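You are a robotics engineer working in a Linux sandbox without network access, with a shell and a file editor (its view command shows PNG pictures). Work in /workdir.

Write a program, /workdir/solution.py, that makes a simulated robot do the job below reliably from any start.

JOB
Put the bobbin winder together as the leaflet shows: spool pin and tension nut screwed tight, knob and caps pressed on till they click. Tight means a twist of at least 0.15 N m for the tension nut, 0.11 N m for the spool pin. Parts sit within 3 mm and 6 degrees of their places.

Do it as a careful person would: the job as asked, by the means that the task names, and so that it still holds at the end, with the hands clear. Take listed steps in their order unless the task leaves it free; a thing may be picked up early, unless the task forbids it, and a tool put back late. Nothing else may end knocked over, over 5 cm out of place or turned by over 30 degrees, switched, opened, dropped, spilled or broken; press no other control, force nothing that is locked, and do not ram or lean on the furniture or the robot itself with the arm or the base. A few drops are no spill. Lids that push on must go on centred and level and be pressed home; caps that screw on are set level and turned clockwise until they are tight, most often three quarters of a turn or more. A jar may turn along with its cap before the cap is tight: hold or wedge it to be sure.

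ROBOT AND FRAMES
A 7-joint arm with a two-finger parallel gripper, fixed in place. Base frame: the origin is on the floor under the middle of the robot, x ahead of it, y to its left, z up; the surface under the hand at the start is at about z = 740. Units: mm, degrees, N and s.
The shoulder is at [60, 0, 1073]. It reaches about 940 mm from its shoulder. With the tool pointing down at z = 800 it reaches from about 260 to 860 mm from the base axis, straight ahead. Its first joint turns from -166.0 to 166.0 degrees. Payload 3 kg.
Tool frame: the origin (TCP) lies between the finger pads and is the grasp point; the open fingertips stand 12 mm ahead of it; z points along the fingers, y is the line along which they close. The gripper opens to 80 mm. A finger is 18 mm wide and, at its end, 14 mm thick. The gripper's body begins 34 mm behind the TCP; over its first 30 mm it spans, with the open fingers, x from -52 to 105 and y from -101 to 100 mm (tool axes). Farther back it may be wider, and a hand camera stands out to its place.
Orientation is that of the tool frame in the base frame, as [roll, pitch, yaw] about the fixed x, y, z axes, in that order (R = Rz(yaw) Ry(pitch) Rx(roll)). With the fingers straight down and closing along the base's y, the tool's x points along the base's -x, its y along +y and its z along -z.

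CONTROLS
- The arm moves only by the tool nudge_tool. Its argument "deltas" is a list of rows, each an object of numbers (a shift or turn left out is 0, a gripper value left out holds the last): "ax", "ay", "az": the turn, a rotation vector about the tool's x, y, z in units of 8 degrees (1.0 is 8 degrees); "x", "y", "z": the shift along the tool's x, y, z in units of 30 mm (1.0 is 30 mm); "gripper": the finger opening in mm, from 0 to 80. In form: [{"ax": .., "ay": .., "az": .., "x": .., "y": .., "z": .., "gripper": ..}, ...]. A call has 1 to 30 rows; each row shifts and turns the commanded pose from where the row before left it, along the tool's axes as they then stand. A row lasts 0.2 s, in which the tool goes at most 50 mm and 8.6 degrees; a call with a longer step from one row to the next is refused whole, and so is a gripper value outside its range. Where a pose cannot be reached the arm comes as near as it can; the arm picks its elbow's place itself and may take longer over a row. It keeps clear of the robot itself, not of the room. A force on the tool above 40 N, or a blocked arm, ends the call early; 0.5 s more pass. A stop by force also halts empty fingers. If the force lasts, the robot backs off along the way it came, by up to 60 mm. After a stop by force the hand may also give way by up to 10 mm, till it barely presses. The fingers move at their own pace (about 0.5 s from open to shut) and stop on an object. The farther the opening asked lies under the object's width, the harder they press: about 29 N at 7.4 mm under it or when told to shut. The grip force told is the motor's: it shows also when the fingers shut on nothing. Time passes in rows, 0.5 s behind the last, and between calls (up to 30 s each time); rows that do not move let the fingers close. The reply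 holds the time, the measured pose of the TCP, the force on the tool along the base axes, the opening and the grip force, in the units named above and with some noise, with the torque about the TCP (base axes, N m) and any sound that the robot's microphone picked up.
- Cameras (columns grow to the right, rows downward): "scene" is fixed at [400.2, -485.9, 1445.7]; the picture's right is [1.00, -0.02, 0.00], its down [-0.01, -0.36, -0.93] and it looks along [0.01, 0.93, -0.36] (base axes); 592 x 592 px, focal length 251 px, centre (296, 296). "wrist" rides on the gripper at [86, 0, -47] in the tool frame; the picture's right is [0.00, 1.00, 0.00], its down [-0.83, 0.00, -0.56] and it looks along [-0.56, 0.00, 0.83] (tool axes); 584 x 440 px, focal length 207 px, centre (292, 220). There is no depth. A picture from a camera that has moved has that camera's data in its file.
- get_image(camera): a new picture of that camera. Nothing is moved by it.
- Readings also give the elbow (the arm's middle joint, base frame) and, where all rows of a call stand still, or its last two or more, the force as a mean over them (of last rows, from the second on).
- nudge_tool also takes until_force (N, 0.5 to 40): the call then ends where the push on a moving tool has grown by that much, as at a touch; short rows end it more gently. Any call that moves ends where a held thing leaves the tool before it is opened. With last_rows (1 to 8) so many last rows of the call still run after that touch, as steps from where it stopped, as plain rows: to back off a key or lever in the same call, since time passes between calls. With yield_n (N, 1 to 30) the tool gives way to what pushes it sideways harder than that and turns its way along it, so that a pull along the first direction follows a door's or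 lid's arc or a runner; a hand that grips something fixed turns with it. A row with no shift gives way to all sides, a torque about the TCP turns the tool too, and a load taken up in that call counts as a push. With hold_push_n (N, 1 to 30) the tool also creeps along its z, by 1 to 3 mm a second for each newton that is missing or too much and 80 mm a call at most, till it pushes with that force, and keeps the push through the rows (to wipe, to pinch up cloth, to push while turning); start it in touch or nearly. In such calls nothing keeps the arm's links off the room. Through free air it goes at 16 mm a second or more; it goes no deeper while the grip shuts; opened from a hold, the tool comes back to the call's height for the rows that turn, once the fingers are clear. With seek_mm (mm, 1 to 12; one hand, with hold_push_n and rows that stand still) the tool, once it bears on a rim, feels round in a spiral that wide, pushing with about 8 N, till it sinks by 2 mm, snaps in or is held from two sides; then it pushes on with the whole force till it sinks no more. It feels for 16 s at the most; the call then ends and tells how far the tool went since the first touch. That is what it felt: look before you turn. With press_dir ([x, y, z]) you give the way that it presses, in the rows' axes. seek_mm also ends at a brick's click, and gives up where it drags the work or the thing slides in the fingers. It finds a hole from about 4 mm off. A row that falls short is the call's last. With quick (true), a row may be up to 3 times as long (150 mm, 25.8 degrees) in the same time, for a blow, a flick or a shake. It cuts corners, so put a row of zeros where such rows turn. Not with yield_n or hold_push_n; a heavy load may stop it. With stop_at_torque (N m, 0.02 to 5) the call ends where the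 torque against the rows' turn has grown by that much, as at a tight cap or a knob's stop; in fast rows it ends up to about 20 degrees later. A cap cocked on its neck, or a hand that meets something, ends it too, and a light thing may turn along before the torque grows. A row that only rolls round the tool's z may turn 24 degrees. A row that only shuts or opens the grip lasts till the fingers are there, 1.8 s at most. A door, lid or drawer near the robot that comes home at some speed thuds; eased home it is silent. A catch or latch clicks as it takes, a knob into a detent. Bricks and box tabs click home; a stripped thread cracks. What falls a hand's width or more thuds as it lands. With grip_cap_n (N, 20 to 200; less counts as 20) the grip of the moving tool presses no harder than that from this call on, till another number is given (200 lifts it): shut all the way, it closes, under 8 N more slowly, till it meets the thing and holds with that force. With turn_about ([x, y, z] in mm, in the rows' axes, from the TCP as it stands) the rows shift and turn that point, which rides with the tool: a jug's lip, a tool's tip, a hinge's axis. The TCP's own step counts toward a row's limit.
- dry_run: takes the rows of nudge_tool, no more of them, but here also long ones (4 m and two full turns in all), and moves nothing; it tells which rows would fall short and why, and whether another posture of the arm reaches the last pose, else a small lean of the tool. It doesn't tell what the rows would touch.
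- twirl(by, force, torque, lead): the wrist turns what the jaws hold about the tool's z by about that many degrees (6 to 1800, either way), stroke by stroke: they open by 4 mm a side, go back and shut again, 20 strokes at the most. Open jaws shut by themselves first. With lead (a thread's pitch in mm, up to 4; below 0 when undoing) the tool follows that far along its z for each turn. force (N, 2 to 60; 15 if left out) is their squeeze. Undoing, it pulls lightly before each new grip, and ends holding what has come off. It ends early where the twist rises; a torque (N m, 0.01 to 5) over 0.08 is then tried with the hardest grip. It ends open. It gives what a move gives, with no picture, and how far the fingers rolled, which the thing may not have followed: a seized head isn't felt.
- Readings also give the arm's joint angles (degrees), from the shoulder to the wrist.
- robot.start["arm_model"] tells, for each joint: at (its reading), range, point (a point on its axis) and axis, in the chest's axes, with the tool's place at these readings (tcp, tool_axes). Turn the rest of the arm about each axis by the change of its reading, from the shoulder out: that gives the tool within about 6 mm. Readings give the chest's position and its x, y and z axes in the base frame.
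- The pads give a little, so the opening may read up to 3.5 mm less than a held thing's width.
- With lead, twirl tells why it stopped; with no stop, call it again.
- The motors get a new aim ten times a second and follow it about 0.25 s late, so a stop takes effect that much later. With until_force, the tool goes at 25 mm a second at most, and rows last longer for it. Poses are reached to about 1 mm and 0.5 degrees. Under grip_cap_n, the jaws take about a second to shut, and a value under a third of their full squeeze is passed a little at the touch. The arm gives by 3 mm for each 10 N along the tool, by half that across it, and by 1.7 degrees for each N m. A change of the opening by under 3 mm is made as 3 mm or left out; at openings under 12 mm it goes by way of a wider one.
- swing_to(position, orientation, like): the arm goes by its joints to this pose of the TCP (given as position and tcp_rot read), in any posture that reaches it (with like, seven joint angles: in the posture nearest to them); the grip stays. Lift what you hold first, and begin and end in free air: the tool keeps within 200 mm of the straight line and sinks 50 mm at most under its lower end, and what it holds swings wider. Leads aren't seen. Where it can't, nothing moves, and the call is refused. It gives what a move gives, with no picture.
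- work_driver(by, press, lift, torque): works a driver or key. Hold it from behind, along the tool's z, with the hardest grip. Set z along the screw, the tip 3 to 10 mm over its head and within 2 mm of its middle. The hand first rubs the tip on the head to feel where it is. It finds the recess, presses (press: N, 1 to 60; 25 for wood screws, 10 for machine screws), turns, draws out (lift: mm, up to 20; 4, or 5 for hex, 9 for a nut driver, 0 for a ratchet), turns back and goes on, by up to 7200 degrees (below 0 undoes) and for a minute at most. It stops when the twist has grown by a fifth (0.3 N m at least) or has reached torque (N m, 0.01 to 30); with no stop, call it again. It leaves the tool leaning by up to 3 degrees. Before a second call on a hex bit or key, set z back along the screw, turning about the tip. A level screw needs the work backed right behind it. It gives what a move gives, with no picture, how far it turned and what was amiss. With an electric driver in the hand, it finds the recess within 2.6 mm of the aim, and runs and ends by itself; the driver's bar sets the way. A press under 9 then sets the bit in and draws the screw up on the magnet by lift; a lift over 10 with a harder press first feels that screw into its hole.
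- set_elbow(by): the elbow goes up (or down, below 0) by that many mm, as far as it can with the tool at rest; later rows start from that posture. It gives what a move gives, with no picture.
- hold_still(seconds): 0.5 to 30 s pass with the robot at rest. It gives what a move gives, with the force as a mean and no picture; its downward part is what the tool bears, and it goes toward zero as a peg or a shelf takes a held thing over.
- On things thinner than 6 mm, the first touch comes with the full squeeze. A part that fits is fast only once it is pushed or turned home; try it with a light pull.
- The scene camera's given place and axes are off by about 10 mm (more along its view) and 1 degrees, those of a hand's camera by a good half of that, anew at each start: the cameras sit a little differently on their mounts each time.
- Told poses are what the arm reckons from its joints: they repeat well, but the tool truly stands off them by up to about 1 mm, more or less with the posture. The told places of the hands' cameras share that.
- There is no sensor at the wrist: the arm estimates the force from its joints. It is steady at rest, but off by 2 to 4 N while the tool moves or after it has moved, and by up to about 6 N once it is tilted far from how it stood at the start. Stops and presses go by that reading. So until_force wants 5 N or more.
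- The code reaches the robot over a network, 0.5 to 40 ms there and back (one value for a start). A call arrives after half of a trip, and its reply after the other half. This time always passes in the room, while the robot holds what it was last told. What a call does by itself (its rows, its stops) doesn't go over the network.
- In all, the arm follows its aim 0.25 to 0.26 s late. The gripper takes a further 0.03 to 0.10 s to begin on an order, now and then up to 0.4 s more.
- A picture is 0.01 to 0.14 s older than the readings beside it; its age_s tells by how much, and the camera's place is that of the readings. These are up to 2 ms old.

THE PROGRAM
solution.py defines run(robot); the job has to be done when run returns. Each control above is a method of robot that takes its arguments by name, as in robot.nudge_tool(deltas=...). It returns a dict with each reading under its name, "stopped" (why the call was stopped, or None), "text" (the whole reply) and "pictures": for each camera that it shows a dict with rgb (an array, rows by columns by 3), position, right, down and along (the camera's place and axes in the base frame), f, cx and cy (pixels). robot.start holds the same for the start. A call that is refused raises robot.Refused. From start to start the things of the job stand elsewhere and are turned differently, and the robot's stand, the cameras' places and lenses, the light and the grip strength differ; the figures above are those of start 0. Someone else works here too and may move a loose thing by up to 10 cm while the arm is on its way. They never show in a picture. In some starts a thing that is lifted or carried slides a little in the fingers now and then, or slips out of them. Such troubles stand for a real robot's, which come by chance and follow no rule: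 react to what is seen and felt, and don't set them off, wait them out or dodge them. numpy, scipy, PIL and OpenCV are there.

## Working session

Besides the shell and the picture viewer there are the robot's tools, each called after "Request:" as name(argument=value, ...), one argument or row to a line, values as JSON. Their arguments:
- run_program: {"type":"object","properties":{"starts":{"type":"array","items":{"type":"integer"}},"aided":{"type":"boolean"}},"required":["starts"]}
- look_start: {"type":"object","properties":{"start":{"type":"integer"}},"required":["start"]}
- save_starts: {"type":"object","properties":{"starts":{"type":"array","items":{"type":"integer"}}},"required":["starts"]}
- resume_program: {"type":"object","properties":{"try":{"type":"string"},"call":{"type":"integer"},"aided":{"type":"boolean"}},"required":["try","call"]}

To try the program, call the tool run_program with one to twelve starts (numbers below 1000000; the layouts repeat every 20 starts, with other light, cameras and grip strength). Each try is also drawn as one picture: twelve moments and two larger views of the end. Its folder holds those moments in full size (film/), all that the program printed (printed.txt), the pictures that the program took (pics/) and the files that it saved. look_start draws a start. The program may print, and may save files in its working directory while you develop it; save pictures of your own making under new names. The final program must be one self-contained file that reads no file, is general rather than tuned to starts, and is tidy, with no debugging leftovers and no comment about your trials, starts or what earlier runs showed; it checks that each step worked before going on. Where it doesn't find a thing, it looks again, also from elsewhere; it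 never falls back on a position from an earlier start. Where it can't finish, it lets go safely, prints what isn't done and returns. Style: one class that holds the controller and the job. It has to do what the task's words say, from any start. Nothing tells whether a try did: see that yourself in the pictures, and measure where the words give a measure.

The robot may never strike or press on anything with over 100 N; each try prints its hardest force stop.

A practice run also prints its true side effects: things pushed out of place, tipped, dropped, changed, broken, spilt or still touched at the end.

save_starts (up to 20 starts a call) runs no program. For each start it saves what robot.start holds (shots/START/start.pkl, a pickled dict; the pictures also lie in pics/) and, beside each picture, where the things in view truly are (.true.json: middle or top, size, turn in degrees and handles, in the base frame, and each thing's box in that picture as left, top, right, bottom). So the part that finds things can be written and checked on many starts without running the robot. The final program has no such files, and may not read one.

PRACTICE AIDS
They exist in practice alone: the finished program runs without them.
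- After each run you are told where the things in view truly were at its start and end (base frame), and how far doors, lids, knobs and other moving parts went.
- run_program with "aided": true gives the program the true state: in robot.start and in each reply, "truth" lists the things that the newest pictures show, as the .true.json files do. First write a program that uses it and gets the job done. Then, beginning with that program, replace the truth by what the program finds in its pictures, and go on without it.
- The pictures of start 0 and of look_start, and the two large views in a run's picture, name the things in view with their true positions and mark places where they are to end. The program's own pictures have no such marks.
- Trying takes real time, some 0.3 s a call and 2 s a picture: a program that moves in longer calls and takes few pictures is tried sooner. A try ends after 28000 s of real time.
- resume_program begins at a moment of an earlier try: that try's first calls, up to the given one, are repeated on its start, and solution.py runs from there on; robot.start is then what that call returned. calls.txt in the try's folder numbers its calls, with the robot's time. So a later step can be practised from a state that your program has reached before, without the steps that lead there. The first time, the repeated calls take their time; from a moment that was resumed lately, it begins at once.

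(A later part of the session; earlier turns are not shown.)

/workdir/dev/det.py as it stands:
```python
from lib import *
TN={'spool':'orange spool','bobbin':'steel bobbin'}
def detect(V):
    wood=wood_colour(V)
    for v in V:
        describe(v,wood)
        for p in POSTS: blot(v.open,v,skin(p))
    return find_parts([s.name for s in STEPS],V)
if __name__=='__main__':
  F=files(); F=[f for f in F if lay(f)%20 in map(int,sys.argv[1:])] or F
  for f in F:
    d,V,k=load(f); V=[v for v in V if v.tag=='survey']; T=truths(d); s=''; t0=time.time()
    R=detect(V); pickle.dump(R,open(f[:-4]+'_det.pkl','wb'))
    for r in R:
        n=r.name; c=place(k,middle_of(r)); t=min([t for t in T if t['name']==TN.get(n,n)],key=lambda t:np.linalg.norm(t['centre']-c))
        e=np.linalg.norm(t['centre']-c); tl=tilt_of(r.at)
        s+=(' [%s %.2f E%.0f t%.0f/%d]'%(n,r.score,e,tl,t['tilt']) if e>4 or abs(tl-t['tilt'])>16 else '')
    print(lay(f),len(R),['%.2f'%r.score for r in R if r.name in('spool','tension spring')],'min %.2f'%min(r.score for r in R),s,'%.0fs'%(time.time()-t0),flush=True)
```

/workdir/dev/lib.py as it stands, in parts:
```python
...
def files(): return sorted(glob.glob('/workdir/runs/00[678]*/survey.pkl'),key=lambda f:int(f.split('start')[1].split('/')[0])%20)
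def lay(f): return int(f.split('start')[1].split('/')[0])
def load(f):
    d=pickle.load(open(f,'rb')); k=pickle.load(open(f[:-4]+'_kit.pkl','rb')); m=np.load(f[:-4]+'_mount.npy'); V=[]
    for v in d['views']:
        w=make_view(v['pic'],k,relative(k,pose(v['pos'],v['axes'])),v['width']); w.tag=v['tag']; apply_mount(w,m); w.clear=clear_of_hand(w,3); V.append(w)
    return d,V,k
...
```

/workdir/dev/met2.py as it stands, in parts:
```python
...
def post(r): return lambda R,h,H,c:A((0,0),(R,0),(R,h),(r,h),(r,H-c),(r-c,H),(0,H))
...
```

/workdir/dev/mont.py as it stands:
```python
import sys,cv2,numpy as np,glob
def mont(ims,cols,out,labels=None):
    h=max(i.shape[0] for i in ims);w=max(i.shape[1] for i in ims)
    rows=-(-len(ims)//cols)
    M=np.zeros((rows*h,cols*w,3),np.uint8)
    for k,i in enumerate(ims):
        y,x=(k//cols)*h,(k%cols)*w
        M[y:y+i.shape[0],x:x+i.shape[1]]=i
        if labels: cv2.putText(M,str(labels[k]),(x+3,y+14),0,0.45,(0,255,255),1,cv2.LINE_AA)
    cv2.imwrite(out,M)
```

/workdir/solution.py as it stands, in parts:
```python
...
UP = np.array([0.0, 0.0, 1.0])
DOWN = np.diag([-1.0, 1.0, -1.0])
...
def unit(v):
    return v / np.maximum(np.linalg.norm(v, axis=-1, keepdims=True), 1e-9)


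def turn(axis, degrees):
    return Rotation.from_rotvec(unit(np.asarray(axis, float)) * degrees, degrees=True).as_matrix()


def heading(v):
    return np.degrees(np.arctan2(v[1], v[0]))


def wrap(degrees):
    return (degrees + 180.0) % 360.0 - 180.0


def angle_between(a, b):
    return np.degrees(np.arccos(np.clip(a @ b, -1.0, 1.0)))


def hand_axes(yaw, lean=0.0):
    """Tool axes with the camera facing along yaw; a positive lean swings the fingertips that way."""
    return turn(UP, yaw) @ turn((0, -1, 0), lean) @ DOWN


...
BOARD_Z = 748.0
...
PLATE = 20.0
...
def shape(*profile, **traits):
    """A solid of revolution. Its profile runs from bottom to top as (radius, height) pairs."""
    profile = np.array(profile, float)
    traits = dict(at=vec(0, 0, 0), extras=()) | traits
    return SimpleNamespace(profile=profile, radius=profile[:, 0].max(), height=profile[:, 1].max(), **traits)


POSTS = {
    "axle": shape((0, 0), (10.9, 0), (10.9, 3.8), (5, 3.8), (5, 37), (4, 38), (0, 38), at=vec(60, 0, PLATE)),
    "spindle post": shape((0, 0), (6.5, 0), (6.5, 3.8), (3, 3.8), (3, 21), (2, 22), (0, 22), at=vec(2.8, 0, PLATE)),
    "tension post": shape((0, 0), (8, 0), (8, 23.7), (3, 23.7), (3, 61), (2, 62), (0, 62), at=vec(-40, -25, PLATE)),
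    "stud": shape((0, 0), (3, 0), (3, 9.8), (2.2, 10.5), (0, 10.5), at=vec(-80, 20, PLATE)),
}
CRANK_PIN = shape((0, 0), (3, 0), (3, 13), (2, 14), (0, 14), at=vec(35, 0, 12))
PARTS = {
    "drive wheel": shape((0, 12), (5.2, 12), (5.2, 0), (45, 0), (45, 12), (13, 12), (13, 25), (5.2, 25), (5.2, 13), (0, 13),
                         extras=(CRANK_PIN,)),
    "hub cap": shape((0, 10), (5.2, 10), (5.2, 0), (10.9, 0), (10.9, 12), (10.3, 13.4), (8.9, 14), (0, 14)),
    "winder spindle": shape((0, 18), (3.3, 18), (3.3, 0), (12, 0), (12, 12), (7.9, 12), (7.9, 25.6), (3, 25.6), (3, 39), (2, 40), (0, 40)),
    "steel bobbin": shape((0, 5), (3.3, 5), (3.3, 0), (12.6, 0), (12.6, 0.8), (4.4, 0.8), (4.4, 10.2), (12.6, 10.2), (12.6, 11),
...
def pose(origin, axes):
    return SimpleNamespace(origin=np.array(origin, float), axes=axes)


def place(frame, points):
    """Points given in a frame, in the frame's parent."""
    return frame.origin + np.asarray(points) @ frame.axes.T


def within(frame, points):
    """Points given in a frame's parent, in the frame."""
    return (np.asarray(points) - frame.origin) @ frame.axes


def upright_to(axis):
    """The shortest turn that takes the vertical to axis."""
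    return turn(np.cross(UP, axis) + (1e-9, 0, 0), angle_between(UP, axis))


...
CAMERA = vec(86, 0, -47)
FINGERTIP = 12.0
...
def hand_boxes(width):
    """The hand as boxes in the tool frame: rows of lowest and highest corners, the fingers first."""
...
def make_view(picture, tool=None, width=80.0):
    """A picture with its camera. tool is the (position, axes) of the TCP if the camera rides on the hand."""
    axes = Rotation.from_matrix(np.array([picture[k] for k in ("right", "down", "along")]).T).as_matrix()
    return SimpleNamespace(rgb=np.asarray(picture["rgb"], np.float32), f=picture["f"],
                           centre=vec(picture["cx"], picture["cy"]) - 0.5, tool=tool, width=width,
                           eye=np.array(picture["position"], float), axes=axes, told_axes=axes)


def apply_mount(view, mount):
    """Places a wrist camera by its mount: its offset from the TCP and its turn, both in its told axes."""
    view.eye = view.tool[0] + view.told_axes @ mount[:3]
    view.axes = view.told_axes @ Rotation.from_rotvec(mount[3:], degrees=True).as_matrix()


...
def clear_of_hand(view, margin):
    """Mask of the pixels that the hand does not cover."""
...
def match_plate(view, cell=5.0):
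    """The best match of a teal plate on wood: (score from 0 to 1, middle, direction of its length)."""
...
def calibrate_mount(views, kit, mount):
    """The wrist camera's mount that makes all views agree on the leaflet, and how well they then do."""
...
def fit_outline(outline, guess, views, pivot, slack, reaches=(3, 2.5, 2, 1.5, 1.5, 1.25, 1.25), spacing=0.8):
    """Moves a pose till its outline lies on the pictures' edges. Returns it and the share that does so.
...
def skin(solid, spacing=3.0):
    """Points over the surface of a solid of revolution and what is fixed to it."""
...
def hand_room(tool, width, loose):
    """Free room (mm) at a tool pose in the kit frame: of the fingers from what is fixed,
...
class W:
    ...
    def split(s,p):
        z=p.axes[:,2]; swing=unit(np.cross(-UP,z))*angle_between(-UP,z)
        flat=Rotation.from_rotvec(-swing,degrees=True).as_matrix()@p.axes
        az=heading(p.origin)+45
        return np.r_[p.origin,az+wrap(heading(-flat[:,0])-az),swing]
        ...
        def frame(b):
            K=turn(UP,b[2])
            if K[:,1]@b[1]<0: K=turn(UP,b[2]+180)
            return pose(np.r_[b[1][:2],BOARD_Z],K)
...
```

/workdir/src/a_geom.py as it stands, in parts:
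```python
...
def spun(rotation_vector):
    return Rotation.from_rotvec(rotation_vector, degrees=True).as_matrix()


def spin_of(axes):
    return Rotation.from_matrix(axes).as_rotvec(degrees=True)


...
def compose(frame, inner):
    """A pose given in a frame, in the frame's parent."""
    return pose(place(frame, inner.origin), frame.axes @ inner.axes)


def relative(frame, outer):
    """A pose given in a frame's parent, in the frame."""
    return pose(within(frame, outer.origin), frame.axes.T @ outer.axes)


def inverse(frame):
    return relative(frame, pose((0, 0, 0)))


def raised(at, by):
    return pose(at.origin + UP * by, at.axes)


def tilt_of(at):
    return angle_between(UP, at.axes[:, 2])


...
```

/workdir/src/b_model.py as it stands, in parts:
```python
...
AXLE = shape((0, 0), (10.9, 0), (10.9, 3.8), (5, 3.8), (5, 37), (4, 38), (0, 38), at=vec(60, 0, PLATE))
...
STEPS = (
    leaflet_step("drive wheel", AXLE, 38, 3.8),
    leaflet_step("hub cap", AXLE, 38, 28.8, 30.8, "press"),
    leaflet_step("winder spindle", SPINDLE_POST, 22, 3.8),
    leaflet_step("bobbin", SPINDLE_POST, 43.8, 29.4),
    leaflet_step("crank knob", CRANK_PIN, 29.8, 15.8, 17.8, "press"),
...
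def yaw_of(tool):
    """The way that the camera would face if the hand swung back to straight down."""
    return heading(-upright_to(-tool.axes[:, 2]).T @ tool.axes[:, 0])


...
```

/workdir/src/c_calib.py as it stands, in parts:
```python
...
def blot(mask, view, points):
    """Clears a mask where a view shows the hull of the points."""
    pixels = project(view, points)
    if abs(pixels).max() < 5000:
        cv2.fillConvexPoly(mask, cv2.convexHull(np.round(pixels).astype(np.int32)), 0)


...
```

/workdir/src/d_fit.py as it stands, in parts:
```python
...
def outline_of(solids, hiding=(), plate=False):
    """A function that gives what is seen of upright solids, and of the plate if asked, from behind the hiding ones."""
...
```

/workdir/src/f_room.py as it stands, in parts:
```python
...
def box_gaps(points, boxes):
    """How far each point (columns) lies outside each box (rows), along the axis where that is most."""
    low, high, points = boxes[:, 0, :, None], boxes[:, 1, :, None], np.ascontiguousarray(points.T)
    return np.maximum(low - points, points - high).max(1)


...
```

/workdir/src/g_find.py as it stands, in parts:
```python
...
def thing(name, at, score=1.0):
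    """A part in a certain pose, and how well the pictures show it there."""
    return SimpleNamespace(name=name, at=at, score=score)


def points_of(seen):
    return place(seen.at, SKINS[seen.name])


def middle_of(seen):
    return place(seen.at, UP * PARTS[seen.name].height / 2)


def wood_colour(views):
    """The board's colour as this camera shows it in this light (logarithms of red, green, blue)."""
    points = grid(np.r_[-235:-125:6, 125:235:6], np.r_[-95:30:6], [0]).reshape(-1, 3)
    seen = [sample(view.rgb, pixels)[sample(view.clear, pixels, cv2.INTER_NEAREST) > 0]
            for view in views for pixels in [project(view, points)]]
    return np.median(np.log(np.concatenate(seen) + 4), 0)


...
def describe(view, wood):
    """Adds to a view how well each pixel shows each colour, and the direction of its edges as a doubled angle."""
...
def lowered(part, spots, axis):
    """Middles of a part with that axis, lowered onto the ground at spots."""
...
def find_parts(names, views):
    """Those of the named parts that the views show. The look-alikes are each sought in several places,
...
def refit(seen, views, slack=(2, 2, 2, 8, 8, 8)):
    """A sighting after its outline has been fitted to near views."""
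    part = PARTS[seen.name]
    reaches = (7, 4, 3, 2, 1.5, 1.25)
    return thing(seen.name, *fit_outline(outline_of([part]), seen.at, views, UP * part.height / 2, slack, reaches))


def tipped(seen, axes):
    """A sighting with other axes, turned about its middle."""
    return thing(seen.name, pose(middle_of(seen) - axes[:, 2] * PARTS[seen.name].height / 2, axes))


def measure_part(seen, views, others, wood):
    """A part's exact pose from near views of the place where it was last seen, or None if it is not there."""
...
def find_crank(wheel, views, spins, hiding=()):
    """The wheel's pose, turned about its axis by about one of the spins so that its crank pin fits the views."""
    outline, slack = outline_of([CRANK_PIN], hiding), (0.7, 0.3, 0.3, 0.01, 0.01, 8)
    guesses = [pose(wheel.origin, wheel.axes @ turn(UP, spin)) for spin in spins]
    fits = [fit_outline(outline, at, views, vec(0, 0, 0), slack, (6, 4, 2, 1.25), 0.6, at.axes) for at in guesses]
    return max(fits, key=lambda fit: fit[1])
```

```bash
cd /workdir && cat > src/h_plan.py <<'E'


# ---------------------------------------------------------------------------- ways to hold a part


def crowding(room):
    """The cost of little room (as hand_room tells it); infinite where the hand would strike."""
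    return np.exp(-room / (1, 3, 8)) @ (0.3, 1, 2) if (room > (-0.8, 0.8, 3)).all() else np.inf


def withdrawn(tool, by):
    """A tool pose moved upward, as steeply as it can go without the pads closing in on what is between them."""
    return pose(tool.origin + by * unit(UP - tool.axes[:, 1] * tool.axes[2, 1]), tool.axes)


def way_in_cost(tool, boxes, things):
    """The cost of a tool pose and of the way down to it."""
    cost = crowding(hand_room(tool, boxes, things))
    for by in (12, 30) if cost < np.inf else ():
        cost = max(cost, crowding(hand_room(withdrawn(tool, by), boxes, things)))
    return cost


def either_way_up(seen):
    """The poses in which a sighting can be taken: a reversible part may have either end for its top."""
    flipped = tipped(seen, seen.at.axes @ DOWN)
    return [at for at in (seen.at, flipped.at)[:1 + PARTS[seen.name].reversible] if tilt_of(at) < 125]


def ways_to_hold(part, at):
    """Tool poses in a part's frame that hold it, with the cost of a poor hold. A fallen part is taken crosswise
    by a leaning hand, which leans the other way once the part is upright."""
    tilt, downward = tilt_of(at), heading(-at.axes[2])
    if tilt < 55:
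        yield from ((0.0, pose(UP * part.grip, hand_axes(yaw))) for yaw in range(0, 360, 10))
    if tilt < 25:
        return
    low, high = part.band
    band = UP * np.linspace(low, high, 40)[:, None]
    for lean, back, height, offset in product(np.arange(max(tilt - 54, 10), min(tilt, 62), 4), (0, 1),
                                              np.linspace((low + high) / 2, high + 4, 4), np.arange(0, 11, 1.5)):
        tool = pose(turn(UP, downward) @ (-offset, 0, height), hand_axes(downward + 180 * back, lean * (1 - 2 * back)))
        x, _, z = within(tool, band).T
        length = ((abs(x) < 8.5) & (z > -5.5) & (z < FINGERTIP - 0.5)).mean() * (high - low)
        if length > 4:
            awkward = (lean / 60) ** 4 + ((tilt - lean) / 60) ** 4
            yield 0.5 + 3 * np.exp(-length / 6) + 0.5 * awkward + 0.005 * height, tool
E
cat > src/i_job.py <<'E'


# ---------------------------------------------------------------------------- the controller and the job

ATTEMPTS = 6
STILL = {"x": 0.0}
CALIBRATION_POSES = (((0, 110, 200), 90, 22), ((-90, 110, 185), 40, 10), ((-50, 125, 215), 0, 0),
                     ((0, 100, 235), 90, -20), ((50, 125, 215), 180, 0), ((90, 110, 185), 140, 10),
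                     ((0, 110, 160), 90, 0), ((60, -10, 150), 90, 0), ((-60, -10, 150), 90, 0))
SURVEY_SPOTS = ((-120, 45), (-240, 45), (-240, -85), (-120, -85), (0, -85), (120, -85), (240, -85), (240, 45),
                (120, 45), (0, 45))


class WinderAssembly:
    """Finds the kit and its parts, and fits them one by one. A RuntimeError is a mishap worth another attempt."""

    def __init__(self, robot):
        self.robot = robot
        self.kit = pose((0, 0, 0))  # the kit frame in the robot's frame; all other poses are in the kit frame
        self.plate = pose((0, 0, 0))
        self.crank = 0.0  # the wheel's turn on the plate
        self.loose, self.fitted = [], []  # sightings of parts; steps whose parts are on their posts
        self.held = self.taken_from = self.wood = None
        self.clicked = False
        self.note(robot.start)
        view = make_view(robot.start["pictures"]["wrist"], self.kit)
        self.mount = np.r_[(view.eye - self.tool.origin) @ view.axes, 0, 0, 0]

    # ---- moving

    def note(self, reply):
        self.reply, self.width = reply, reply["width"]
        axes = Rotation.from_euler("xyz", reply["tcp_rot"], degrees=True).as_matrix()
        self.tool = relative(self.kit, pose(reply["position"], axes))
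        self.clicked |= "click" in reply["text"]
        return reply["stopped"]

    def rows(self, way, pace, turn_pace=8.0):
        """Rows for nudge_tool that lead through the poses in straight lines."""
        rows, last = [], self.tool
        for goal in way:
            start, leg = last, relative(last, goal)
            spin = spin_of(leg.axes)
            count = int(max(np.linalg.norm(leg.origin) / pace, np.linalg.norm(spin) / turn_pace)) + 1
            for share in np.arange(1, count + 1) / count:
                at = compose(start, pose(leg.origin * share, spun(spin * share)))
                row, last = relative(last, at), at
                rows.append(dict(zip(("x", "y", "z", "ax", "ay", "az"),
                                     np.r_[row.origin / 30, spin_of(row.axes) / 8].tolist())))
        return rows

    def nudge(self, rows, **options):
        """Runs rows, and tells why they were stopped if they were."""
        for first in range(0, len(rows), 30):
            stopped = self.note(self.robot.nudge_tool(deltas=rows[first:first + 30], **options))
            if self.held and self.width < PARTS[self.held.name].girth * 0.8 - 1:
                raise RuntimeError(f"the {self.held.name} has slipped in the fingers")
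            if stopped:
                return stopped

    def glide(self, *way, pace=40):
        """Moves through free air."""
        stopped = self.nudge(self.rows(way, pace))
        error = relative(self.tool, way[-1])
        if stopped or np.linalg.norm(error.origin) > 10 or np.linalg.norm(spin_of(error.axes)) > 5:
            raise RuntimeError(f"the arm fell short of its aim ({stopped or 'out of reach'})")

    def feel(self, goal, force=7, pace=1.0):
        """Moves to a pose unless something is in the way, and tells whether it got there."""
        for _ in range(5):
            before = self.tool.origin
            if not self.nudge(self.rows([goal], pace), until_force=force):
                return True
            if np.linalg.norm(self.tool.origin - before) < 0.7:
                break
        return False

    def settle(self, goal):
        """Takes out what is left of the error at a pose."""
        for _ in range(4):
            error = relative(self.tool, goal)
            if abs(error.origin).max() < 0.35 and abs(spin_of(error.axes)).max() < 0.4:
                return
            self.glide(compose(self.tool, pose(error.origin * 0.7, error.axes)))

    def grip(self, width):
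        if abs(self.width - width) > 1.5:
            self.note(self.robot.nudge_tool(deltas=[{"gripper": float(width)}, STILL]))

    def bearing(self, tool):
        """The direction in which a tool pose lies from the robot."""
        return heading(tool.origin - inverse(self.kit).origin)

    def wrist_cost(self, tool):
        """Grows steeply toward the ends of the wrist's turn."""
        off_middle = abs(wrap(yaw_of(tool) - self.bearing(tool) - 45))
        return 0.1 * (off_middle / 150) ** 2 + (max(off_middle - 135, 0) / 20) ** 2

    def crossing(self, goal, height, count=12):
        """Poses from over the tool to over goal, no lower than height, turning the way that the wrist allows."""
        ends = []
        for tool, about in ((self.tool, -self.reply["joint angles"][6]), (goal, 45)):
            about += self.bearing(tool)
            swing = spin_of(upright_to(-tool.axes[:, 2]))
            ends.append(np.r_[tool.origin[:2], max(tool.origin[2], height), about + wrap(yaw_of(tool) - about), swing])
        return [pose(p[:3], spun(p[4:]) @ hand_axes(p[3])) for p in np.linspace(*ends, count)]

    def free_crossing(self, goal):
        """The lowest crossing that keeps the hand, and what it holds, clear of everything."""
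        boxes, things = self.boxes(), self.obstacles()
        for height in range(60, 260, 15):
            way = self.crossing(goal, height, 24)
            if all(hand_room(tool, boxes, things).min() > 12 for tool in way):
                break
        return way

    def travel(self, goal):
        """Goes up, across and down to a pose."""
        way = self.free_crossing(goal)
        for leg in (way[:1], way[2::3], [goal]):
            move = relative(self.tool, leg[-1])
            if np.linalg.norm(move.origin) + np.linalg.norm(spin_of(move.axes)) > 1.5:
                self.glide(*leg, pace=30 if self.held else 45)

    def first_in_reach(self, options):
        """Of (cost, tool poses, ...) options, the cheapest whose poses the arm can pass through from above."""
        refused = []
        for option in sorted((option for option in options if option[0] < np.inf), key=lambda option: option[0]):
            way = option[1]
            if all(np.linalg.norm(spin_of(way[0].axes.T @ axes)) > 7 for axes in refused):
                rows = self.rows(self.crossing(way[0], 130, 6) + way, 400, 90)
                if "would fall short" not in self.robot.dry_run(deltas=rows):
                    return option
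                refused.append(way[0].axes)
        raise RuntimeError("there is no room for the hand")

    # ---- what stands where

    def seat_of(self, step):
        """The pose on the plate in which a step's part ends."""
        wheel = pose(AXLE.at, turn(UP, self.crank))
        foot = place(wheel, CRANK_PIN.at * (1, 1, 0)) if step.post is CRANK_PIN else step.post.at
        return pose(foot + UP * step.seat, wheel.axes)

    def over_seat(self, step, height):
        """The pose of a step's part on its post, with its bottom at a height over the plate."""
        return raised(compose(self.plate, self.seat_of(step)), height - step.seat)

    def solids(self):
        """The posts and the fitted parts, as they stand on the plate."""
        stack = [(step.part, self.seat_of(step).origin) for step in self.fitted]
        stack += [(CRANK_PIN, place(self.seat_of(STEPS[0]), CRANK_PIN.at))] * bool(self.fitted)
        return [*POSTS, *(shape(*solid.profile, at=at) for solid, at in stack)]

    def fitted_parts(self):
        return [thing(step.name, self.over_seat(step, step.seat)) for step in self.fitted]

    def obstacles(self):
        """Points on the posts and on all parts that are not in the hand."""
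        parts = self.fitted_parts() + self.loose
        return np.concatenate([place(self.plate, POST_SKINS), *map(points_of, parts)])

    def boxes(self):
        """The hand as it is now, with what it holds."""
        if not self.held:
            return hand_boxes(self.width)
        points = points_of(self.held)
        return np.r_[hand_boxes(self.width), [[points.min(0), points.max(0)]]]

    # ---- looking

    def look(self):
        picture = self.robot.get_image(camera="wrist")["pictures"]["wrist"]
        view = make_view(picture, self.kit, self.tool, self.width)
        apply_mount(view, self.mount)
        view.clear = clear_of_hand(view, 2)
        if self.held:
            blot(view.clear, view, place(self.tool, points_of(self.held)))
        return view

    def look_at(self, point, yaw, sideways):
        """A near view of a point from as low as there is room, with the camera so far to the side of it."""
        boxes, things, options = self.boxes(), self.obstacles(), []
        for swing in (0, 30, -30, 60, -60, 120, -120):
            axes = hand_axes(yaw + swing)
            for height in range(35, 160, 10):
                tool = pose(point + UP * height + axes[:, 0] * (sideways - CAMERA[0]), axes)
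                if hand_room(tool, boxes, things).min() > 14:
                    options.append((height / 100 + abs(swing) / 200 + self.wrist_cost(tool), [tool]))
                    break
        self.travel(self.first_in_reach(options)[1][0])
        return self.look()

    def adopt_frame(self, kit):
        self.kit = kit
        self.note(self.reply)

    def find_kit(self):
        """Finds the plate roughly: in the first pictures, or else by looking about from above."""
        robot_frame = pose((0, 0, 0))
        views = [make_view(picture, robot_frame) for picture in self.robot.start["pictures"].values()]
        score, kit = max(map(match_plate, views), key=lambda match: match[0])
        self.glide(raised(self.tool, max(BOARD_Z + 350 - self.tool.origin[2], 1)))
        lookouts = [pose(turn(UP, way) @ (500, 0, BOARD_Z), turn(UP, way - 90)) for way in (50, 15, 85, -20, -55)]
        for guess in [kit] * (score > 0.25) + lookouts:
            self.adopt_frame(guess)
            self.glide(*self.crossing(pose((0, 0, 350), hand_axes(90)), 0))
            score, kit = match_plate(make_view(self.robot.get_image(camera="wrist")["pictures"]["wrist"], robot_frame))
            if score > 0.5:
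                return self.adopt_frame(kit)
        raise RuntimeError("the winder's base plate is nowhere to be seen")

    def calibrate(self):
        """Learns the wrist camera's mount from views of the leaflet, and then the exact kit frame."""
        views = []
        for lift in (0, 25, 50):
            for at, yaw, lean in CALIBRATION_POSES:
                self.glide(pose(at + UP * lift, hand_axes(yaw, lean)))
                views.append(self.look())
            self.mount, error = calibrate_mount(views, self.mount)
            plate, support = fit_outline(outline_of(POSTS, plate=True), self.plate, views, UP * PLATE,
                                         (10, 10, 3, 0.001, 0.001, 5), (12, 8, 5, 3, 2, 1.5, 1.25, 1.25), 1.2)
            if error < 0.3 and support > 0.3:
                self.wood = wood_colour(views)
                return self.adopt_frame(compose(self.kit, pose(plate.origin, turn(UP, heading(plate.axes[:, 0])))))
        raise RuntimeError("the views of the leaflet and the plate do not agree")

    def survey(self, attempt=0):
        """Finds the loose parts, from other places at each further attempt."""
        yaw, shift = ((90, (0, 0)), (60, (-25, 20)), (120, (25, -15)), (150, (-30, 10)))[attempt % 4]
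        views = []
        for spot in SURVEY_SPOTS:
            self.travel(pose((*np.add(spot, shift), 150), hand_axes(yaw)))
            views.append(self.look())
            describe(views[-1], self.wood)
            for points in [place(self.plate, skin(post)) for post in POSTS] + list(map(points_of, self.fitted_parts())):
                blot(views[-1].open, views[-1], points)
        self.loose = find_parts([step.name for step in STEPS[len(self.fitted):]], views)

    def follow_plate(self, views):
        """Keeps track of the plate, which is free to slide, and of the wheel's turn on it."""
        plate, support = fit_outline(outline_of(self.solids(), plate=True), self.plate, views, UP * PLATE,
                                     (3, 3, 0.5, 0.001, 0.001, 2), (8, 5, 3, 2, 1.5, 1.25), 1.2)
        if support < 0.2:
            raise RuntimeError("the plate is not where it was")
        self.plate = plate
        if self.fitted and STEPS[4] not in self.fitted:
            wheel, support = find_crank(self.over_seat(STEPS[0], STEPS[0].seat), views, (0, 8, -8, 16, -16))
            if support > 0.4:
                self.crank = heading(within(self.plate, place(wheel, CRANK_PIN.at)) - AXLE.at)

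    def follow_held(self, view):
        """Keeps track of the held part, which may slide in the fingers."""
        near = SimpleNamespace(**vars(view) | {"clear": clear_of_hand(view, 0)})
        guess = compose(self.tool, self.held.at)
        at, support = fit_outline(outline_of([PARTS[self.held.name]]), guess, [near], within(guess, self.tool.origin),
                                  (3, 1, 3, 0.3, 5, 0.01), (6, 4, 3, 2, 1.5, 1.25, 1.25), frame=self.tool.axes)
        if support > 0.5 and np.linalg.norm(at.origin - guess.origin) > 2:
            self.held.at = relative(self.tool, at)

    def gap_under(self, step):
        """How far a step's part stands over its seat, by near views; None if they do not show it on its post."""
        self.grip(80)
        top = place(self.over_seat(step, step.seat), UP * step.part.height)
        views = [self.look_at(top, yaw_of(self.tool), 86)]
        views.append(self.look_at(top - UP * 20, yaw_of(self.tool), 125))
        self.follow_plate(views)
        fits = [refit(thing(step.name, self.over_seat(step, height)), views, (1, 1, 2, 1, 1, 0.01))
                for height in np.arange(step.seat, step.rest + 4, 3)]
        best = max(fits, key=lambda fit: fit.score)
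        return best.at.origin[2] - self.over_seat(step, step.seat).origin[2] if best.score > 0.4 else None

    # ---- fetching a part and putting it on its post

    def seatings(self, step, held, things):
        """(cost, [tool pose]) options for bringing a part, held like that, down on its post."""
        leaning = abs(held.axes[2, 2]) < 0.98
        target, boxes = self.over_seat(step, step.rest + (3 if leaning else 1)), hand_boxes(step.part.girth + 10)
        options = []
        for spin in (0,) if step.part.extras else range(0, 360, 10):
            tool = compose(pose(target.origin, target.axes @ turn(UP, spin)), inverse(held))
            options.append((way_in_cost(tool, boxes, things) + self.wrist_cost(tool), [tool]))
        return options

    def choose_grasp(self, step, seen):
        """The best way to take a part: the tool's pose, the part's pose as it is taken, and the opening."""
        things, options = self.obstacles(), []
        for at in either_way_up(seen):
            for (cost, hold), play in product(ways_to_hold(step.part, at), (12, 7)):
                tool = compose(at, hold)
                cost += way_in_cost(tool, hand_boxes(step.part.girth + play), things) + self.wrist_cost(tool)
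                options.append((cost + (12 - play) * 0.06, [tool], at, step.part.girth + play))
        options = sorted((option for option in options if option[0] < np.inf), key=lambda option: option[0])
        self.loose = [other for other in self.loose if other is not seen]
        things, seating_costs, complete = self.obstacles(), {}, []
        self.loose.append(seen)
        for cost, way, at, width in options:
            held = relative(way[0], at)
            kind = tuple(np.round(np.r_[held.axes[:, 2] * 30, held.origin[2] / 8, held.axes[0, :2] * 9 * len(step.part.extras)]))
            if kind not in seating_costs:
                seating_costs[kind] = min(option[0] for option in self.seatings(step, held, things))
            complete.append((cost + seating_costs[kind], way, at, width))
        _, way, at, width = self.first_in_reach(complete)
        return way[0], at, width

    def measure(self, seen, views):
        """Puts a loose part's exact pose in the place of its rough one."""
        others = [other for other in self.loose if other is not seen] + self.fitted_parts()
        exact = measure_part(seen, views, others, self.wood)
        if not exact:
            raise RuntimeError(f"the {seen.name} is not where it was")
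        seen.at = exact.at
        if PARTS[seen.name].extras:
            seen.at = find_crank(seen.at, views, range(0, 360, 8))[0]

    def fetch(self, step):
        """Takes up the step's part."""
        part = step.part
        seen = max((seen for seen in self.loose if seen.name == step.name), key=lambda seen: seen.score, default=None)
        if not seen:
            raise RuntimeError(f"the {step.name} is not to be seen")
        self.grip(80)
        top = np.r_[middle_of(seen)[:2], points_of(seen)[:, 2].max()]
        views = [self.look_at(top, 90, 15)]
        views.append(self.look_at(top, yaw_of(self.tool), 86))
        self.measure(seen, views)
        if tilt_of(seen.at) > 0.5:
            views.append(self.look_at(top, yaw_of(self.tool) + 80, 86))
            self.measure(seen, views)
        tool, at, width = self.choose_grasp(step, seen)
        self.grip(width)
        near = withdrawn(tool, max(top[2] + 18 - tool.origin[2], 15))
        self.travel(near)
        self.settle(near)
        by_touch = part.band[1] < 3
        self.feel(withdrawn(tool, 4), pace=2.5)
        self.feel(raised(tool, -2.5 if by_touch else 0), 6, 0.5)
        if self.tool.origin[2] > tool.origin[2] + 2.5:
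            raise RuntimeError(f"something is in the way of the {step.name}")
        self.grip(0)
        if not part.girth * 0.8 - 1 < self.width < 2 * part.radius + 3:
            raise RuntimeError(f"the fingers have missed the {step.name}")
        held = relative(self.tool, at)
        held.origin[1:] = 0, FINGERTIP if by_touch else held.origin[2]
        held.axes = upright_to(unit(held.axes[:, 2] * (1, 0, 1))) @ upright_to(held.axes[:, 2]).T @ held.axes
        self.loose = [other for other in self.loose if other is not seen]
        self.held, self.taken_from = thing(step.name, held), self.tool
        self.glide(withdrawn(self.tool, 20), pace=10)

    def let_go(self):
        """Opens the fingers a little and draws them up and off."""
        self.held = None
        self.grip(min(self.width + 11, 80))
        self.glide(withdrawn(self.tool, 35), pace=15)

    def insert(self, step):
        """Slides the held part down its post and lets go of it."""
        tool = self.first_in_reach(self.seatings(step, self.held.at, self.obstacles()))[1][0]
        upright = compose(tool, self.held.at).axes

        def carrying(height):
            return compose(pose(self.over_seat(step, height).origin, upright), inverse(self.held.at))

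        def height():
            return place(self.tool, self.held.at.origin)[2] - self.over_seat(step, 0).origin[2]

        views = [self.look_at(self.over_seat(step, step.entry).origin, yaw_of(tool), 15)]
        self.travel(carrying(step.entry + 16))
        views.append(self.look())
        self.follow_plate(views)
        self.follow_held(views[-1])
        entered = step.entry - min((step.entry - step.rest) / 2, 5)
        if self.feel(carrying(step.entry + 3), pace=2):
            self.settle(carrying(step.entry + 3))
            self.feel(carrying(step.rest - 1.5))
        if height() > entered:
            self.nudge([STILL] * 5, hold_push_n=8, seek_mm=4, press_dir=(-self.tool.axes[2]).tolist())
            self.feel(raised(self.tool, min(step.rest - 1.5 - height(), -1)))
        if height() > entered:
            raise RuntimeError(f"the {step.name} does not go on its post")
        self.let_go()

    def put_on(self, step):
        self.fetch(step)
        self.insert(step)
        self.fitted.append(step)
        if self.gap_under(step) is None:
            self.fitted.pop()
            raise RuntimeError(f"the {step.name} is not on its post")

    def recover(self, step, attempt):
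        """After a mishap: puts back what is still in the fingers, and takes stock anew."""
        if self.held and self.width > 2:
            self.held = None
            self.travel(withdrawn(self.taken_from, 70))
            self.feel(self.taken_from, pace=2)
        self.let_go()
        self.grip(80)
        self.survey(attempt)

    # ---- making a part fast

    def go_over(self, point, width, lean=0.0, sweep=(0,)):
        """Brings the TCP to a point on the assembly from above, with room to turn through the sweep; gives its poses."""
        things, boxes, options = self.obstacles(), hand_boxes(width), []
        for yaw in range(0, 360, 10):
            way = [pose(point, hand_axes(yaw + swing, lean)) for swing in sweep]
            cost = max(way_in_cost(tool, boxes, things) + self.wrist_cost(tool) for tool in way)
            options.append((cost + abs(wrap(yaw - yaw_of(self.tool))) / 2000, way))
        way = self.first_in_reach(options)[1]
        self.grip(width)
        self.travel(raised(way[0], 30))
        self.settle(raised(way[0], 30))
        if not self.feel(way[0], pace=2.5):
            raise RuntimeError("something is in the way of the fingers")
        self.settle(way[0])
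        return way

    def press(self, step):
        """Presses a part with the shut fingertips, harder and harder, till it clicks."""
        top = place(self.over_seat(step, step.seat), UP * (step.part.height + FINGERTIP))
        tool = self.go_over(top + UP * 6, 0)[0]
        for force in (18, 27, 36):
            if not self.clicked:
                self.nudge(self.rows([raised(tool, -22)], 0.8), until_force=force)
        self.glide(raised(self.tool, 25), pace=15)
        if not self.clicked:
            raise RuntimeError(f"the {step.name} has not clicked")

    def run_down(self, step, force, torque):
        """Twirls a part down its thread till it stops with about that twist."""
        gap = self.gap_under(step)
        start = self.over_seat(step, step.rest if gap is None else step.seat + gap)
        self.go_over(place(start, UP * step.part.grip), step.part.girth + 12)
        for _ in range(4):
            stopped = self.note(self.robot.twirl(by=900, force=force, torque=torque, lead=1.0))
            if stopped:
                break
        self.glide(raised(self.tool, 45), pace=15)
        gap = self.gap_under(step)
        if not stopped or gap is None or gap > 1.5:
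            raise RuntimeError(f"the {step.name} is not screwed down")
        return stopped

    def screw_by_rim(self, step):
        if "torque asked for" not in self.run_down(step, 20, 0.25):
            raise RuntimeError(f"the fingers slip on the {step.name}")

    def screw_by_shaft(self, step):
        """The thin shaft slips in the pads before it is tight, so the last of the turn is given at the knurl."""
        self.run_down(step, 25, 0.07)
        way = self.go_over(place(self.over_seat(step, step.seat), UP * 16.5), 36, -47, (0, -12, -24))
        self.grip(0)
        stopped = self.nudge(self.rows(way[1:], 5, 1.5), stop_at_torque=0.25)
        self.let_go()
        if not stopped:
            raise RuntimeError(f"the {step.name} has not come tight")

    # ---- the job

    def persist(self, action, step, recover):
        """Tries an action till it works, recovering after each mishap."""
        for attempt in range(ATTEMPTS):
            try:
                if attempt:
                    recover(step, attempt)
                return action(step)
            except (RuntimeError, self.robot.Refused) as mishap:
                print(f"{step.name}: {mishap}")
        raise RuntimeError(f"no way was found to fit the {step.name}")

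    def assemble(self):
        finishes = {"press": self.press, "screw by the rim": self.screw_by_rim, "screw by the shaft": self.screw_by_shaft}
        done = 0
        try:
            self.find_kit()
            self.calibrate()
            self.survey()
            for step in STEPS:
                self.clicked = False
                self.persist(self.put_on, step, self.recover)
                if step.finish:
                    self.persist(finishes[step.finish], step, lambda *_: self.let_go())
                done += 1
            self.travel(pose((0, -60, 220), hand_axes(90)))
            print("The bobbin winder is assembled.")
        except (RuntimeError, self.robot.Refused) as failure:
            print(f"Stopped: {failure}. Not done: {', '.join(step.name for step in STEPS[done:])}.")


def run(robot):
    WinderAssembly(robot).assemble()
E
cat > dev/debug.py <<'E'


# ---- practice-only logging
import pickle as _pk, time as _t, traceback as _tb
np.set_printoptions(precision=2,suppress=True,linewidth=220)
_L=open('log.txt','w'); _V=[]; _S=SimpleNamespace(n=0,w=None,stack=[],truth={},snaps=[])
def log(*a): print(*a,file=_L,flush=True)
def _p(p): return '%s yaw %.0f lean %.0f'%(p.origin,yaw_of(p),180-tilt_of(p))
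class _R:
    def __init__(s,r): s.r=r; s.start=r.start; s.Refused=r.Refused
    def __getattr__(s,name):
        def f(**k):
            o=getattr(s.r,name)(**k); _S.n+=1; w=_S.w
            if name=='dry_run':
                if 'would fall short' in o: log('    dry',o['text'][:150])
            elif name=='get_image':
                for t in o.get('truth') or []: _S.truth.setdefault(t['name'],{})[0]=t
                _S.last=o.get('truth')
            else:
                x={a:b for a,b in o.items() if a not in('stopped','text','clock','position','tcp_rot','contact_force','wrist_torque','width','gripper_force','joint angles','elbow','pictures','truth','chest position','chest axes',"joints allow a turn about the tool's z of",'mean force','stops so far')}
                kk={a:b for a,b in k.items() if a not in('deltas','press_dir')}
                g=k.get('deltas',[{}])[0].get('gripper')
                if kk or x or o['stopped'] or g is not None: log('    #%d t%.0f'%(_S.n,o['clock']),name[:5],kk or '','' if g is None else 'g%.0f'%g,within(w.kit,o['position']),'F',o['contact_force'],'Tz',o['wrist_torque'][2],'w',o['width'],(o['stopped'] or '')[:70],x or '')
            return o
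        return f
def _wrap(name,show=None,pre=None):
    f=getattr(WinderAssembly,name)
    def g(s,*a,**k):
        _S.stack.append(name); t=_t.process_time()
        if pre: pre(s,*a,**k)
        try: r=f(s,*a,**k)
        except Exception as e:
            if len(_S.stack)==1 or not hasattr(e,'seen'): log('!! #%d'%_S.n,name,repr(e)); e.seen=1
            raise
        finally: _S.stack.pop()
        if show: show(s,r,_t.process_time()-t,*a,**k)
        return r
    setattr(WinderAssembly,name,g)
def _fn(name,show):
    f=globals()[name]
    def g(*a,**k):
        r=f(*a,**k); show(r,*a,**k); return r
    globals()[name]=g
def _look(s,v,t):
    v.n=_S.n; _V.append(dict(n=_S.n,tag='/'.join(_S.stack),step=getattr(_S,'step',''),rgb=v.rgb.astype(np.uint8),f=v.f,centre=v.centre,tool=v.tool,width=v.width,eye=v.eye,axes=v.axes,told_axes=v.told_axes,clear=v.clear,held=s.held and thing(s.held.name,s.held.at),plate=s.plate,crank=s.crank,fitted=len(s.fitted),truth=_S.last,loose=[thing(x.name,x.at,x.score) for x in s.loose]))
def _head(s,step,*a):
    _S.step=step.name; log('==',_S.stack[-1],step.name,'#%d t%.0f'%(_S.n,s.reply['clock']))
    _S.snaps.append((_S.n,_S.stack[-1],STEPS.index(step) if step.name!='tension disc' else len(s.fitted),_pk.dumps({k:(len(v) if k=='fitted' else v) for k,v in vars(s).items() if k not in('robot','reply')})))
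_wrap('look',_look)
for _n in('put_on','press','screw_by_rim','screw_by_shaft','recover'): _wrap(_n,pre=_head)
for _n in('fetch','insert','run_down','find_kit'): _wrap(_n)
_wrap('calibrate',lambda s,r,t:log('kit',s.kit.origin,heading(s.kit.axes[:,0]),'mount',s.mount,'#%d'%_S.n))
_wrap('survey',lambda s,r,t,*a:log('survey #%d'%_S.n,'; '.join('%s %.0f,%.0f t%.0f %.2f'%(x.name.split()[-1],*middle_of(x)[:2],tilt_of(x.at),x.score) for x in s.loose)))
_wrap('choose_grasp',lambda s,r,t,step,seen:log('  grasp',_p(r[0]),'in part',within(r[1],r[0].origin),'open',r[2],'room',hand_room(r[0],hand_boxes(r[2]),s.obstacles()),'%.0fs'%t))
_wrap('settle',lambda s,r,t,g:log('    settled',g.origin-s.tool.origin,_p(g)))
_wrap('follow_plate',lambda s,r,t,v:log('  plate',s.plate.origin,'%.2f crank %.1f'%(heading(s.plate.axes[:,0]),s.crank),'q',_S.q))
_wrap('gap_under',lambda s,r,t,step:log('  gap',r and round(r,2),'q',_S.q))
def _pre_held(s,v): _S.h=s.held.at
_wrap('follow_held',lambda s,r,t,v:log('  held',_S.h.origin,'fit',within(s.tool,_S.fit.origin),'tilt %.1f'%angle_between(_S.h.axes[:,2],_S.fit.axes[:,2]@s.tool.axes),'q',_S.q,'ADOPTED' if s.held.at is not _S.h else ''),pre=_pre_held)
_wrap('let_go',pre=lambda s:s.held and log('  bottom at %.1f'%(place(s.tool,s.held.at.origin)[2]-PLATE)))
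def _fit(r,*a,**k): _S.fit=r[0]; _S.qs=(getattr(_S,'qs',[])+[round(float(r[1]),2)])[-6:]; _S.q=_S.qs
_fn('fit_outline',_fit)
_fn('measure_part',lambda r,seen,*a:log('  measured',r and (r.at.origin,'tilt %.1f head %.0f q %.2f'%(tilt_of(r.at),heading(r.at.axes[:,2]),r.score),'moved',middle_of(r)-middle_of(seen))))
def run(robot):
    w=_S.w=WinderAssembly.__new__(WinderAssembly)
    try:
        if 'RESUME' in globals(): RESUME(w,_R(robot))
        else: w.__init__(_R(robot)); w.assemble()
    except Exception: log(_tb.format_exc()); print(_tb.format_exc()[-600:])
    finally:
        log('end #%d t%.0f'%(_S.n,w.reply['clock']))
        _pk.dump(dict(views=_V,kit=w.kit,wood=w.wood,snaps=_S.snaps),open('rec.pkl','wb'))
E
cat > build.sh <<'E'
#!/bin/sh
cd /workdir
if [ "$1" = final ]; then cat src/*.py > solution.py; else cat src/*.py dev/debug.py $1 > solution.py; fi
python3 -c "import ast;ast.parse(open('solution.py').read())" && wc -l solution.py
E
chmod +x build.sh; ./build.sh
cat > dev/plan.py <<'E'
from lib import *
class Fake:
    def dry_run(s,**k): return {}
for f in files()[1:]:
    if len(sys.argv)>1 and lay(f)%20 not in map(int,sys.argv[1:]): continue
    k=pickle.load(open(f[:-4]+'_kit.pkl','rb')); R=pickle.load(open(f[:-4]+'_det.pkl','rb'))
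    w=WinderAssembly.__new__(WinderAssembly); w.robot=Fake(); w.kit=k; w.plate=pose((0,0,0)); w.crank=0; w.fitted=[]; w.held=None; w.width=80
    w.tool=pose((0,0,150),hand_axes(90)); w.reply={'joint angles':[0]*7}
    for r in R:
        P=PARTS[r.name]
        if tilt_of(r.at)<15 or 'spring' in r.name: r.at=pose(lowered(P,middle_of(r)[None],UP)[0]-UP*P.height/2)
        else: r.at=pose(lowered(P,middle_of(r)[None],r.at.axes[:,2])[0]-r.at.axes[:,2]*P.height/2,r.at.axes)
    w.loose=R; print('layout',lay(f)%20)
    for st in STEPS:
        seen=[r for r in w.loose if r.name==st.name][0]; t=time.time()
        try:
            tool,at,wd=w.choose_grasp(st,seen); room=hand_room(tool,hand_boxes(wd),w.obstacles()); dt=time.time()-t
            w.loose=[r for r in w.loose if r is not seen]
            c,(put,)=min(w.seatings(st,relative(tool,at),w.obstacles()),key=lambda o:o[0])
            sl=lambda p: -np.degrees(np.arcsin(p.axes[2,0]))
            if tilt_of(at)>1 or room[1]<3 or room[2]<8 or c>1 or lay(f)==60: print('  %-14s t%3.0f pick yaw %4.0f lean %3.0f r%.1f h%.0f open+%d'%(st.name,tilt_of(at),yaw_of(tool),sl(tool),np.hypot(*within(at,tool.origin)[:2]),within(at,tool.origin)[2],wd-st.part.girth),room.round(1),'put yaw %4.0f lean %3.0f c%.2f'%(yaw_of(put),sl(put),c),hand_room(put,hand_boxes(st.part.girth+10),w.obstacles()).round(0),'%.0fs'%dt)
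        except RuntimeError as e: print('  !!',st.name,e,tilt_of(seen.at),middle_of(seen)); w.loose=[r for r in w.loose if r is not seen]
        w.fitted.append(st)
E
(python3 dev/det.py 0 1 2 3 4 5 6 7 8 9 > /tmp/a.txt 2>&1 &  python3 dev/det.py 10 11 12 13 14 15 16 17 18 19 > /tmp/b.txt 2>&1; wait); cat /tmp/a.txt /tmp/b.txt | cut -c1-100 | grep '\[t\|\[s\|12 '; python3 dev/plan.py 0 1
```

```text
1411 solution.py
44 13 ['0.49', '0.36'] min 0.36  [tension spring 0.36 E5 t99/0] 21s
39 13 ['0.49', '0.33'] min 0.33  [spool cap 0.69 E2 t29/0] [tension spring 0.33 E3 t17/0] 22s
layout 0
  drive wheel    t  0 pick yaw   60 lean  -0 r0.0 h26 open+12 [13.5  1.5 21. ] put yaw   60 lean  -0 c0.12 [18. 13. 25.] 0s
  hub cap        t  0 pick yaw   90 lean  -0 r0.0 h14 open+12 [ 2.   6.1 19.4] put yaw  140 lean  -0 c0.28 [25.  5. 25.] 0s
  winder spindle t  0 pick yaw  110 lean  -0 r0.0 h26 open+12 [10.9  2.1 19.5] put yaw  180 lean  -0 c0.67 [18.  4. 12.] 0s
  bobbin         t  0 pick yaw   60 lean  -0 r0.0 h14 open+12 [ 1.5  5.9 14.8] put yaw -170 lean  -0 c0.15 [25. 10. 25.] 0s
  crank knob     t  0 pick yaw  140 lean  -0 r0.0 h28 open+12 [12.3  6.  23.2] put yaw  170 lean  -0 c0.12 [25. 11. 25.] 0s
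  tension disc   t  0 pick yaw  100 lean  -0 r0.0 h12 open+12 [0.  6.  4.4] put yaw  170 lean  -0 c0.71 [25. 10.  9.] 0s
  tension disc   t  0 pick yaw   80 lean  -0 r0.0 h12 open+12 [-0.   6.  19.8] put yaw  160 lean  -0 c0.62 [25.  5. 12.] 0s
  tension spring t  0 pick yaw   30 lean  -0 r0.0 h14 open+12 [ 2.   6.1 23.6] put yaw  140 lean  -0 c0.48 [25.  4. 18.] 0s
  tension nut    t  0 pick yaw  130 lean  -0 r0.0 h14 open+12 [ 2.   6.3 25. ] put yaw  130 lean  -0 c0.11 [25. 11. 25.] 0s
  !! spool pin there is no room for the hand 96.47100907864925 [-141.53  -61.46    8.27]
  spool felt     t  0 pick yaw   80 lean  -0 r0.0 h12 open+12 [0.5 6.  4.9] put yaw  140 lean  -0 c1.01 [25. 19.  6.] 0s
  spool          t 91 pick yaw  -92 lean -42 r4.5 h35 open+12 [ 5.6  6.  18.5] put yaw   32 lean  49 c0.17 [25. 10. 25.] 4s
  spool cap      t  0 pick yaw  170 lean  -0 r0.0 h14 open+12 [ 2.   6.1 25. ] put yaw  140 lean  -0 c0.28 [25.  5. 25.] 0s
layout 1
  drive wheel    t  0 pick yaw   60 lean  -0 r0.0 h26 open+12 [13.5  1.5 20.4] put yaw   60 lean  -0 c0.13 [18. 13. 25.] 0s
  winder spindle t  0 pick yaw  110 lean  -0 r0.0 h26 open+12 [10.9  2.1 19.5] put yaw  180 lean  -0 c0.67 [18.  4. 12.] 0s
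  bobbin         t 36 pick yaw -100 lean -35 r0.0 h13 open+12 [ 0.8  5.9 22.9] put yaw -160 lean  -0 c0.14 [25. 10. 25.] 2s
  crank knob     t 82 pick yaw -121 lean -38 r7.5 h29 open+12 [ 2.7  6.  17.4] put yaw  149 lean  44 c0.11 [25. 11. 25.] 3s
  tension disc   t  0 pick yaw  100 lean  -0 r0.0 h12 open+12 [0.  6.  4.4] put yaw  160 lean  -0 c0.62 [25.  5. 12.] 0s
  spool pin      t 95 pick yaw  -58 lean -34 r9.0 h62 open+12 [1.  6.  3.2] put yaw   42 lean  61 c0.20 [25. 19. 21.] 1s
  spool felt     t  0 pick yaw   80 lean  -0 r0.0 h12 open+12 [0.5 6.  4.9] put yaw  150 lean  -0 c1.01 [25. 19.  6.] 0s
  !! spool there is no room for the hand 92.71447632211274 [-293.3   138.3     9.05]
```

```bash
cd /workdir && wc -l src/*.py && cat > dev/t9.py <<'E'
from lib import *
f=files()[1]; R=pickle.load(open(f[:-4]+'_det.pkl','rb'))
w=WinderAssembly.__new__(WinderAssembly); w.plate=pose((0,0,0)); w.crank=0; w.fitted=list(STEPS[:5]); w.held=None
w.loose=[r for r in R if r.name not in [s.name for s in w.fitted]]
T=w.obstacles()
for r in w.loose:
  if 'disc' in r.name:
    for yaw in range(60,130,10):
        t=pose((*r.at.origin[:2],22),hand_axes(yaw)); b=hand_boxes(38)
        print(r.at.origin,yaw,hand_room(t,b,T),box_gaps(within(t,T),b).min(1)[6:],way_in_cost(t,b,T))
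E
python3 dev/t9.py
```

```text
  112 src/a_geom.py
  141 src/b_model.py
  125 src/c_calib.py
  123 src/d_fit.py
   48 src/f_room.py
  251 src/g_find.py
   47 src/h_plan.py
  492 src/i_job.py
 1339 total
[ 15.12 105.56  10.23] 60 [0.   6.04 0.87] [20.2  10.76 50.96 11.53 11.6  81.2 ] inf
[ 15.12 105.56  10.23] 70 [-0.    5.35  4.2 ] [20.2  27.92 51.19  4.2  11.6  81.2 ] 1.6514513395251025
[ 15.12 105.56  10.23] 80 [-0.    6.01  3.2 ] [32.17 31.2  51.07  3.2  13.5  80.39] 1.7754942227101067
[ 15.12 105.56  10.23] 90 [0.   5.99 3.2 ] [40.65 31.2  51.07  3.2  12.98 72.64] 1.7763495387335708
[ 15.12 105.56  10.23] 100 [0.   6.01 4.42] [40.65 31.77 51.28  4.42 11.6  68.  ] 1.5859845446941385
[ 15.12 105.56  10.23] 110 [0.   5.74 4.41] [26.2  34.55 51.43  4.41 11.6  68.  ] 1.6004265681923235
[ 15.12 105.56  10.23] 120 [0.   6.02 0.87] [25.5  33.87 51.62  4.35 23.   68.  ] inf
[-40.08 105.02  10.68] 60 [0.   6.03 1.34] [20.2  21.99 51.62 36.5  30.71 68.  ] inf
[-40.08 105.02  10.68] 70 [-0.    5.97 13.34] [20.2  18.91 51.62 23.3  34.2  68.  ] 0.814355995551229
[-40.08 105.02  10.68] 80 [-0.    5.99 20.26] [22.04 31.2  51.62 20.26 20.89 70.26] 0.5945164204655538
[-40.08 105.02  10.68] 90 [ 0.    5.97 12.37] [40.65 31.2  51.62 12.37 12.94 72.09] 0.8627952985777636
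[-40.08 105.02  10.68] 100 [0.   5.98 4.2 ] [40.65 38.8  51.62  4.2  18.35 70.06] 1.619145439659639
[-40.08 105.02  10.68] 110 [0.   6.03 5.37] [40.65 36.5  51.62  5.37 20.77 68.  ] 1.4558271261501359
[-40.08 105.02  10.68] 120 [0.   6.   1.34] [31.8  36.5  51.62  4.52 19.79 68.  ] inf
```

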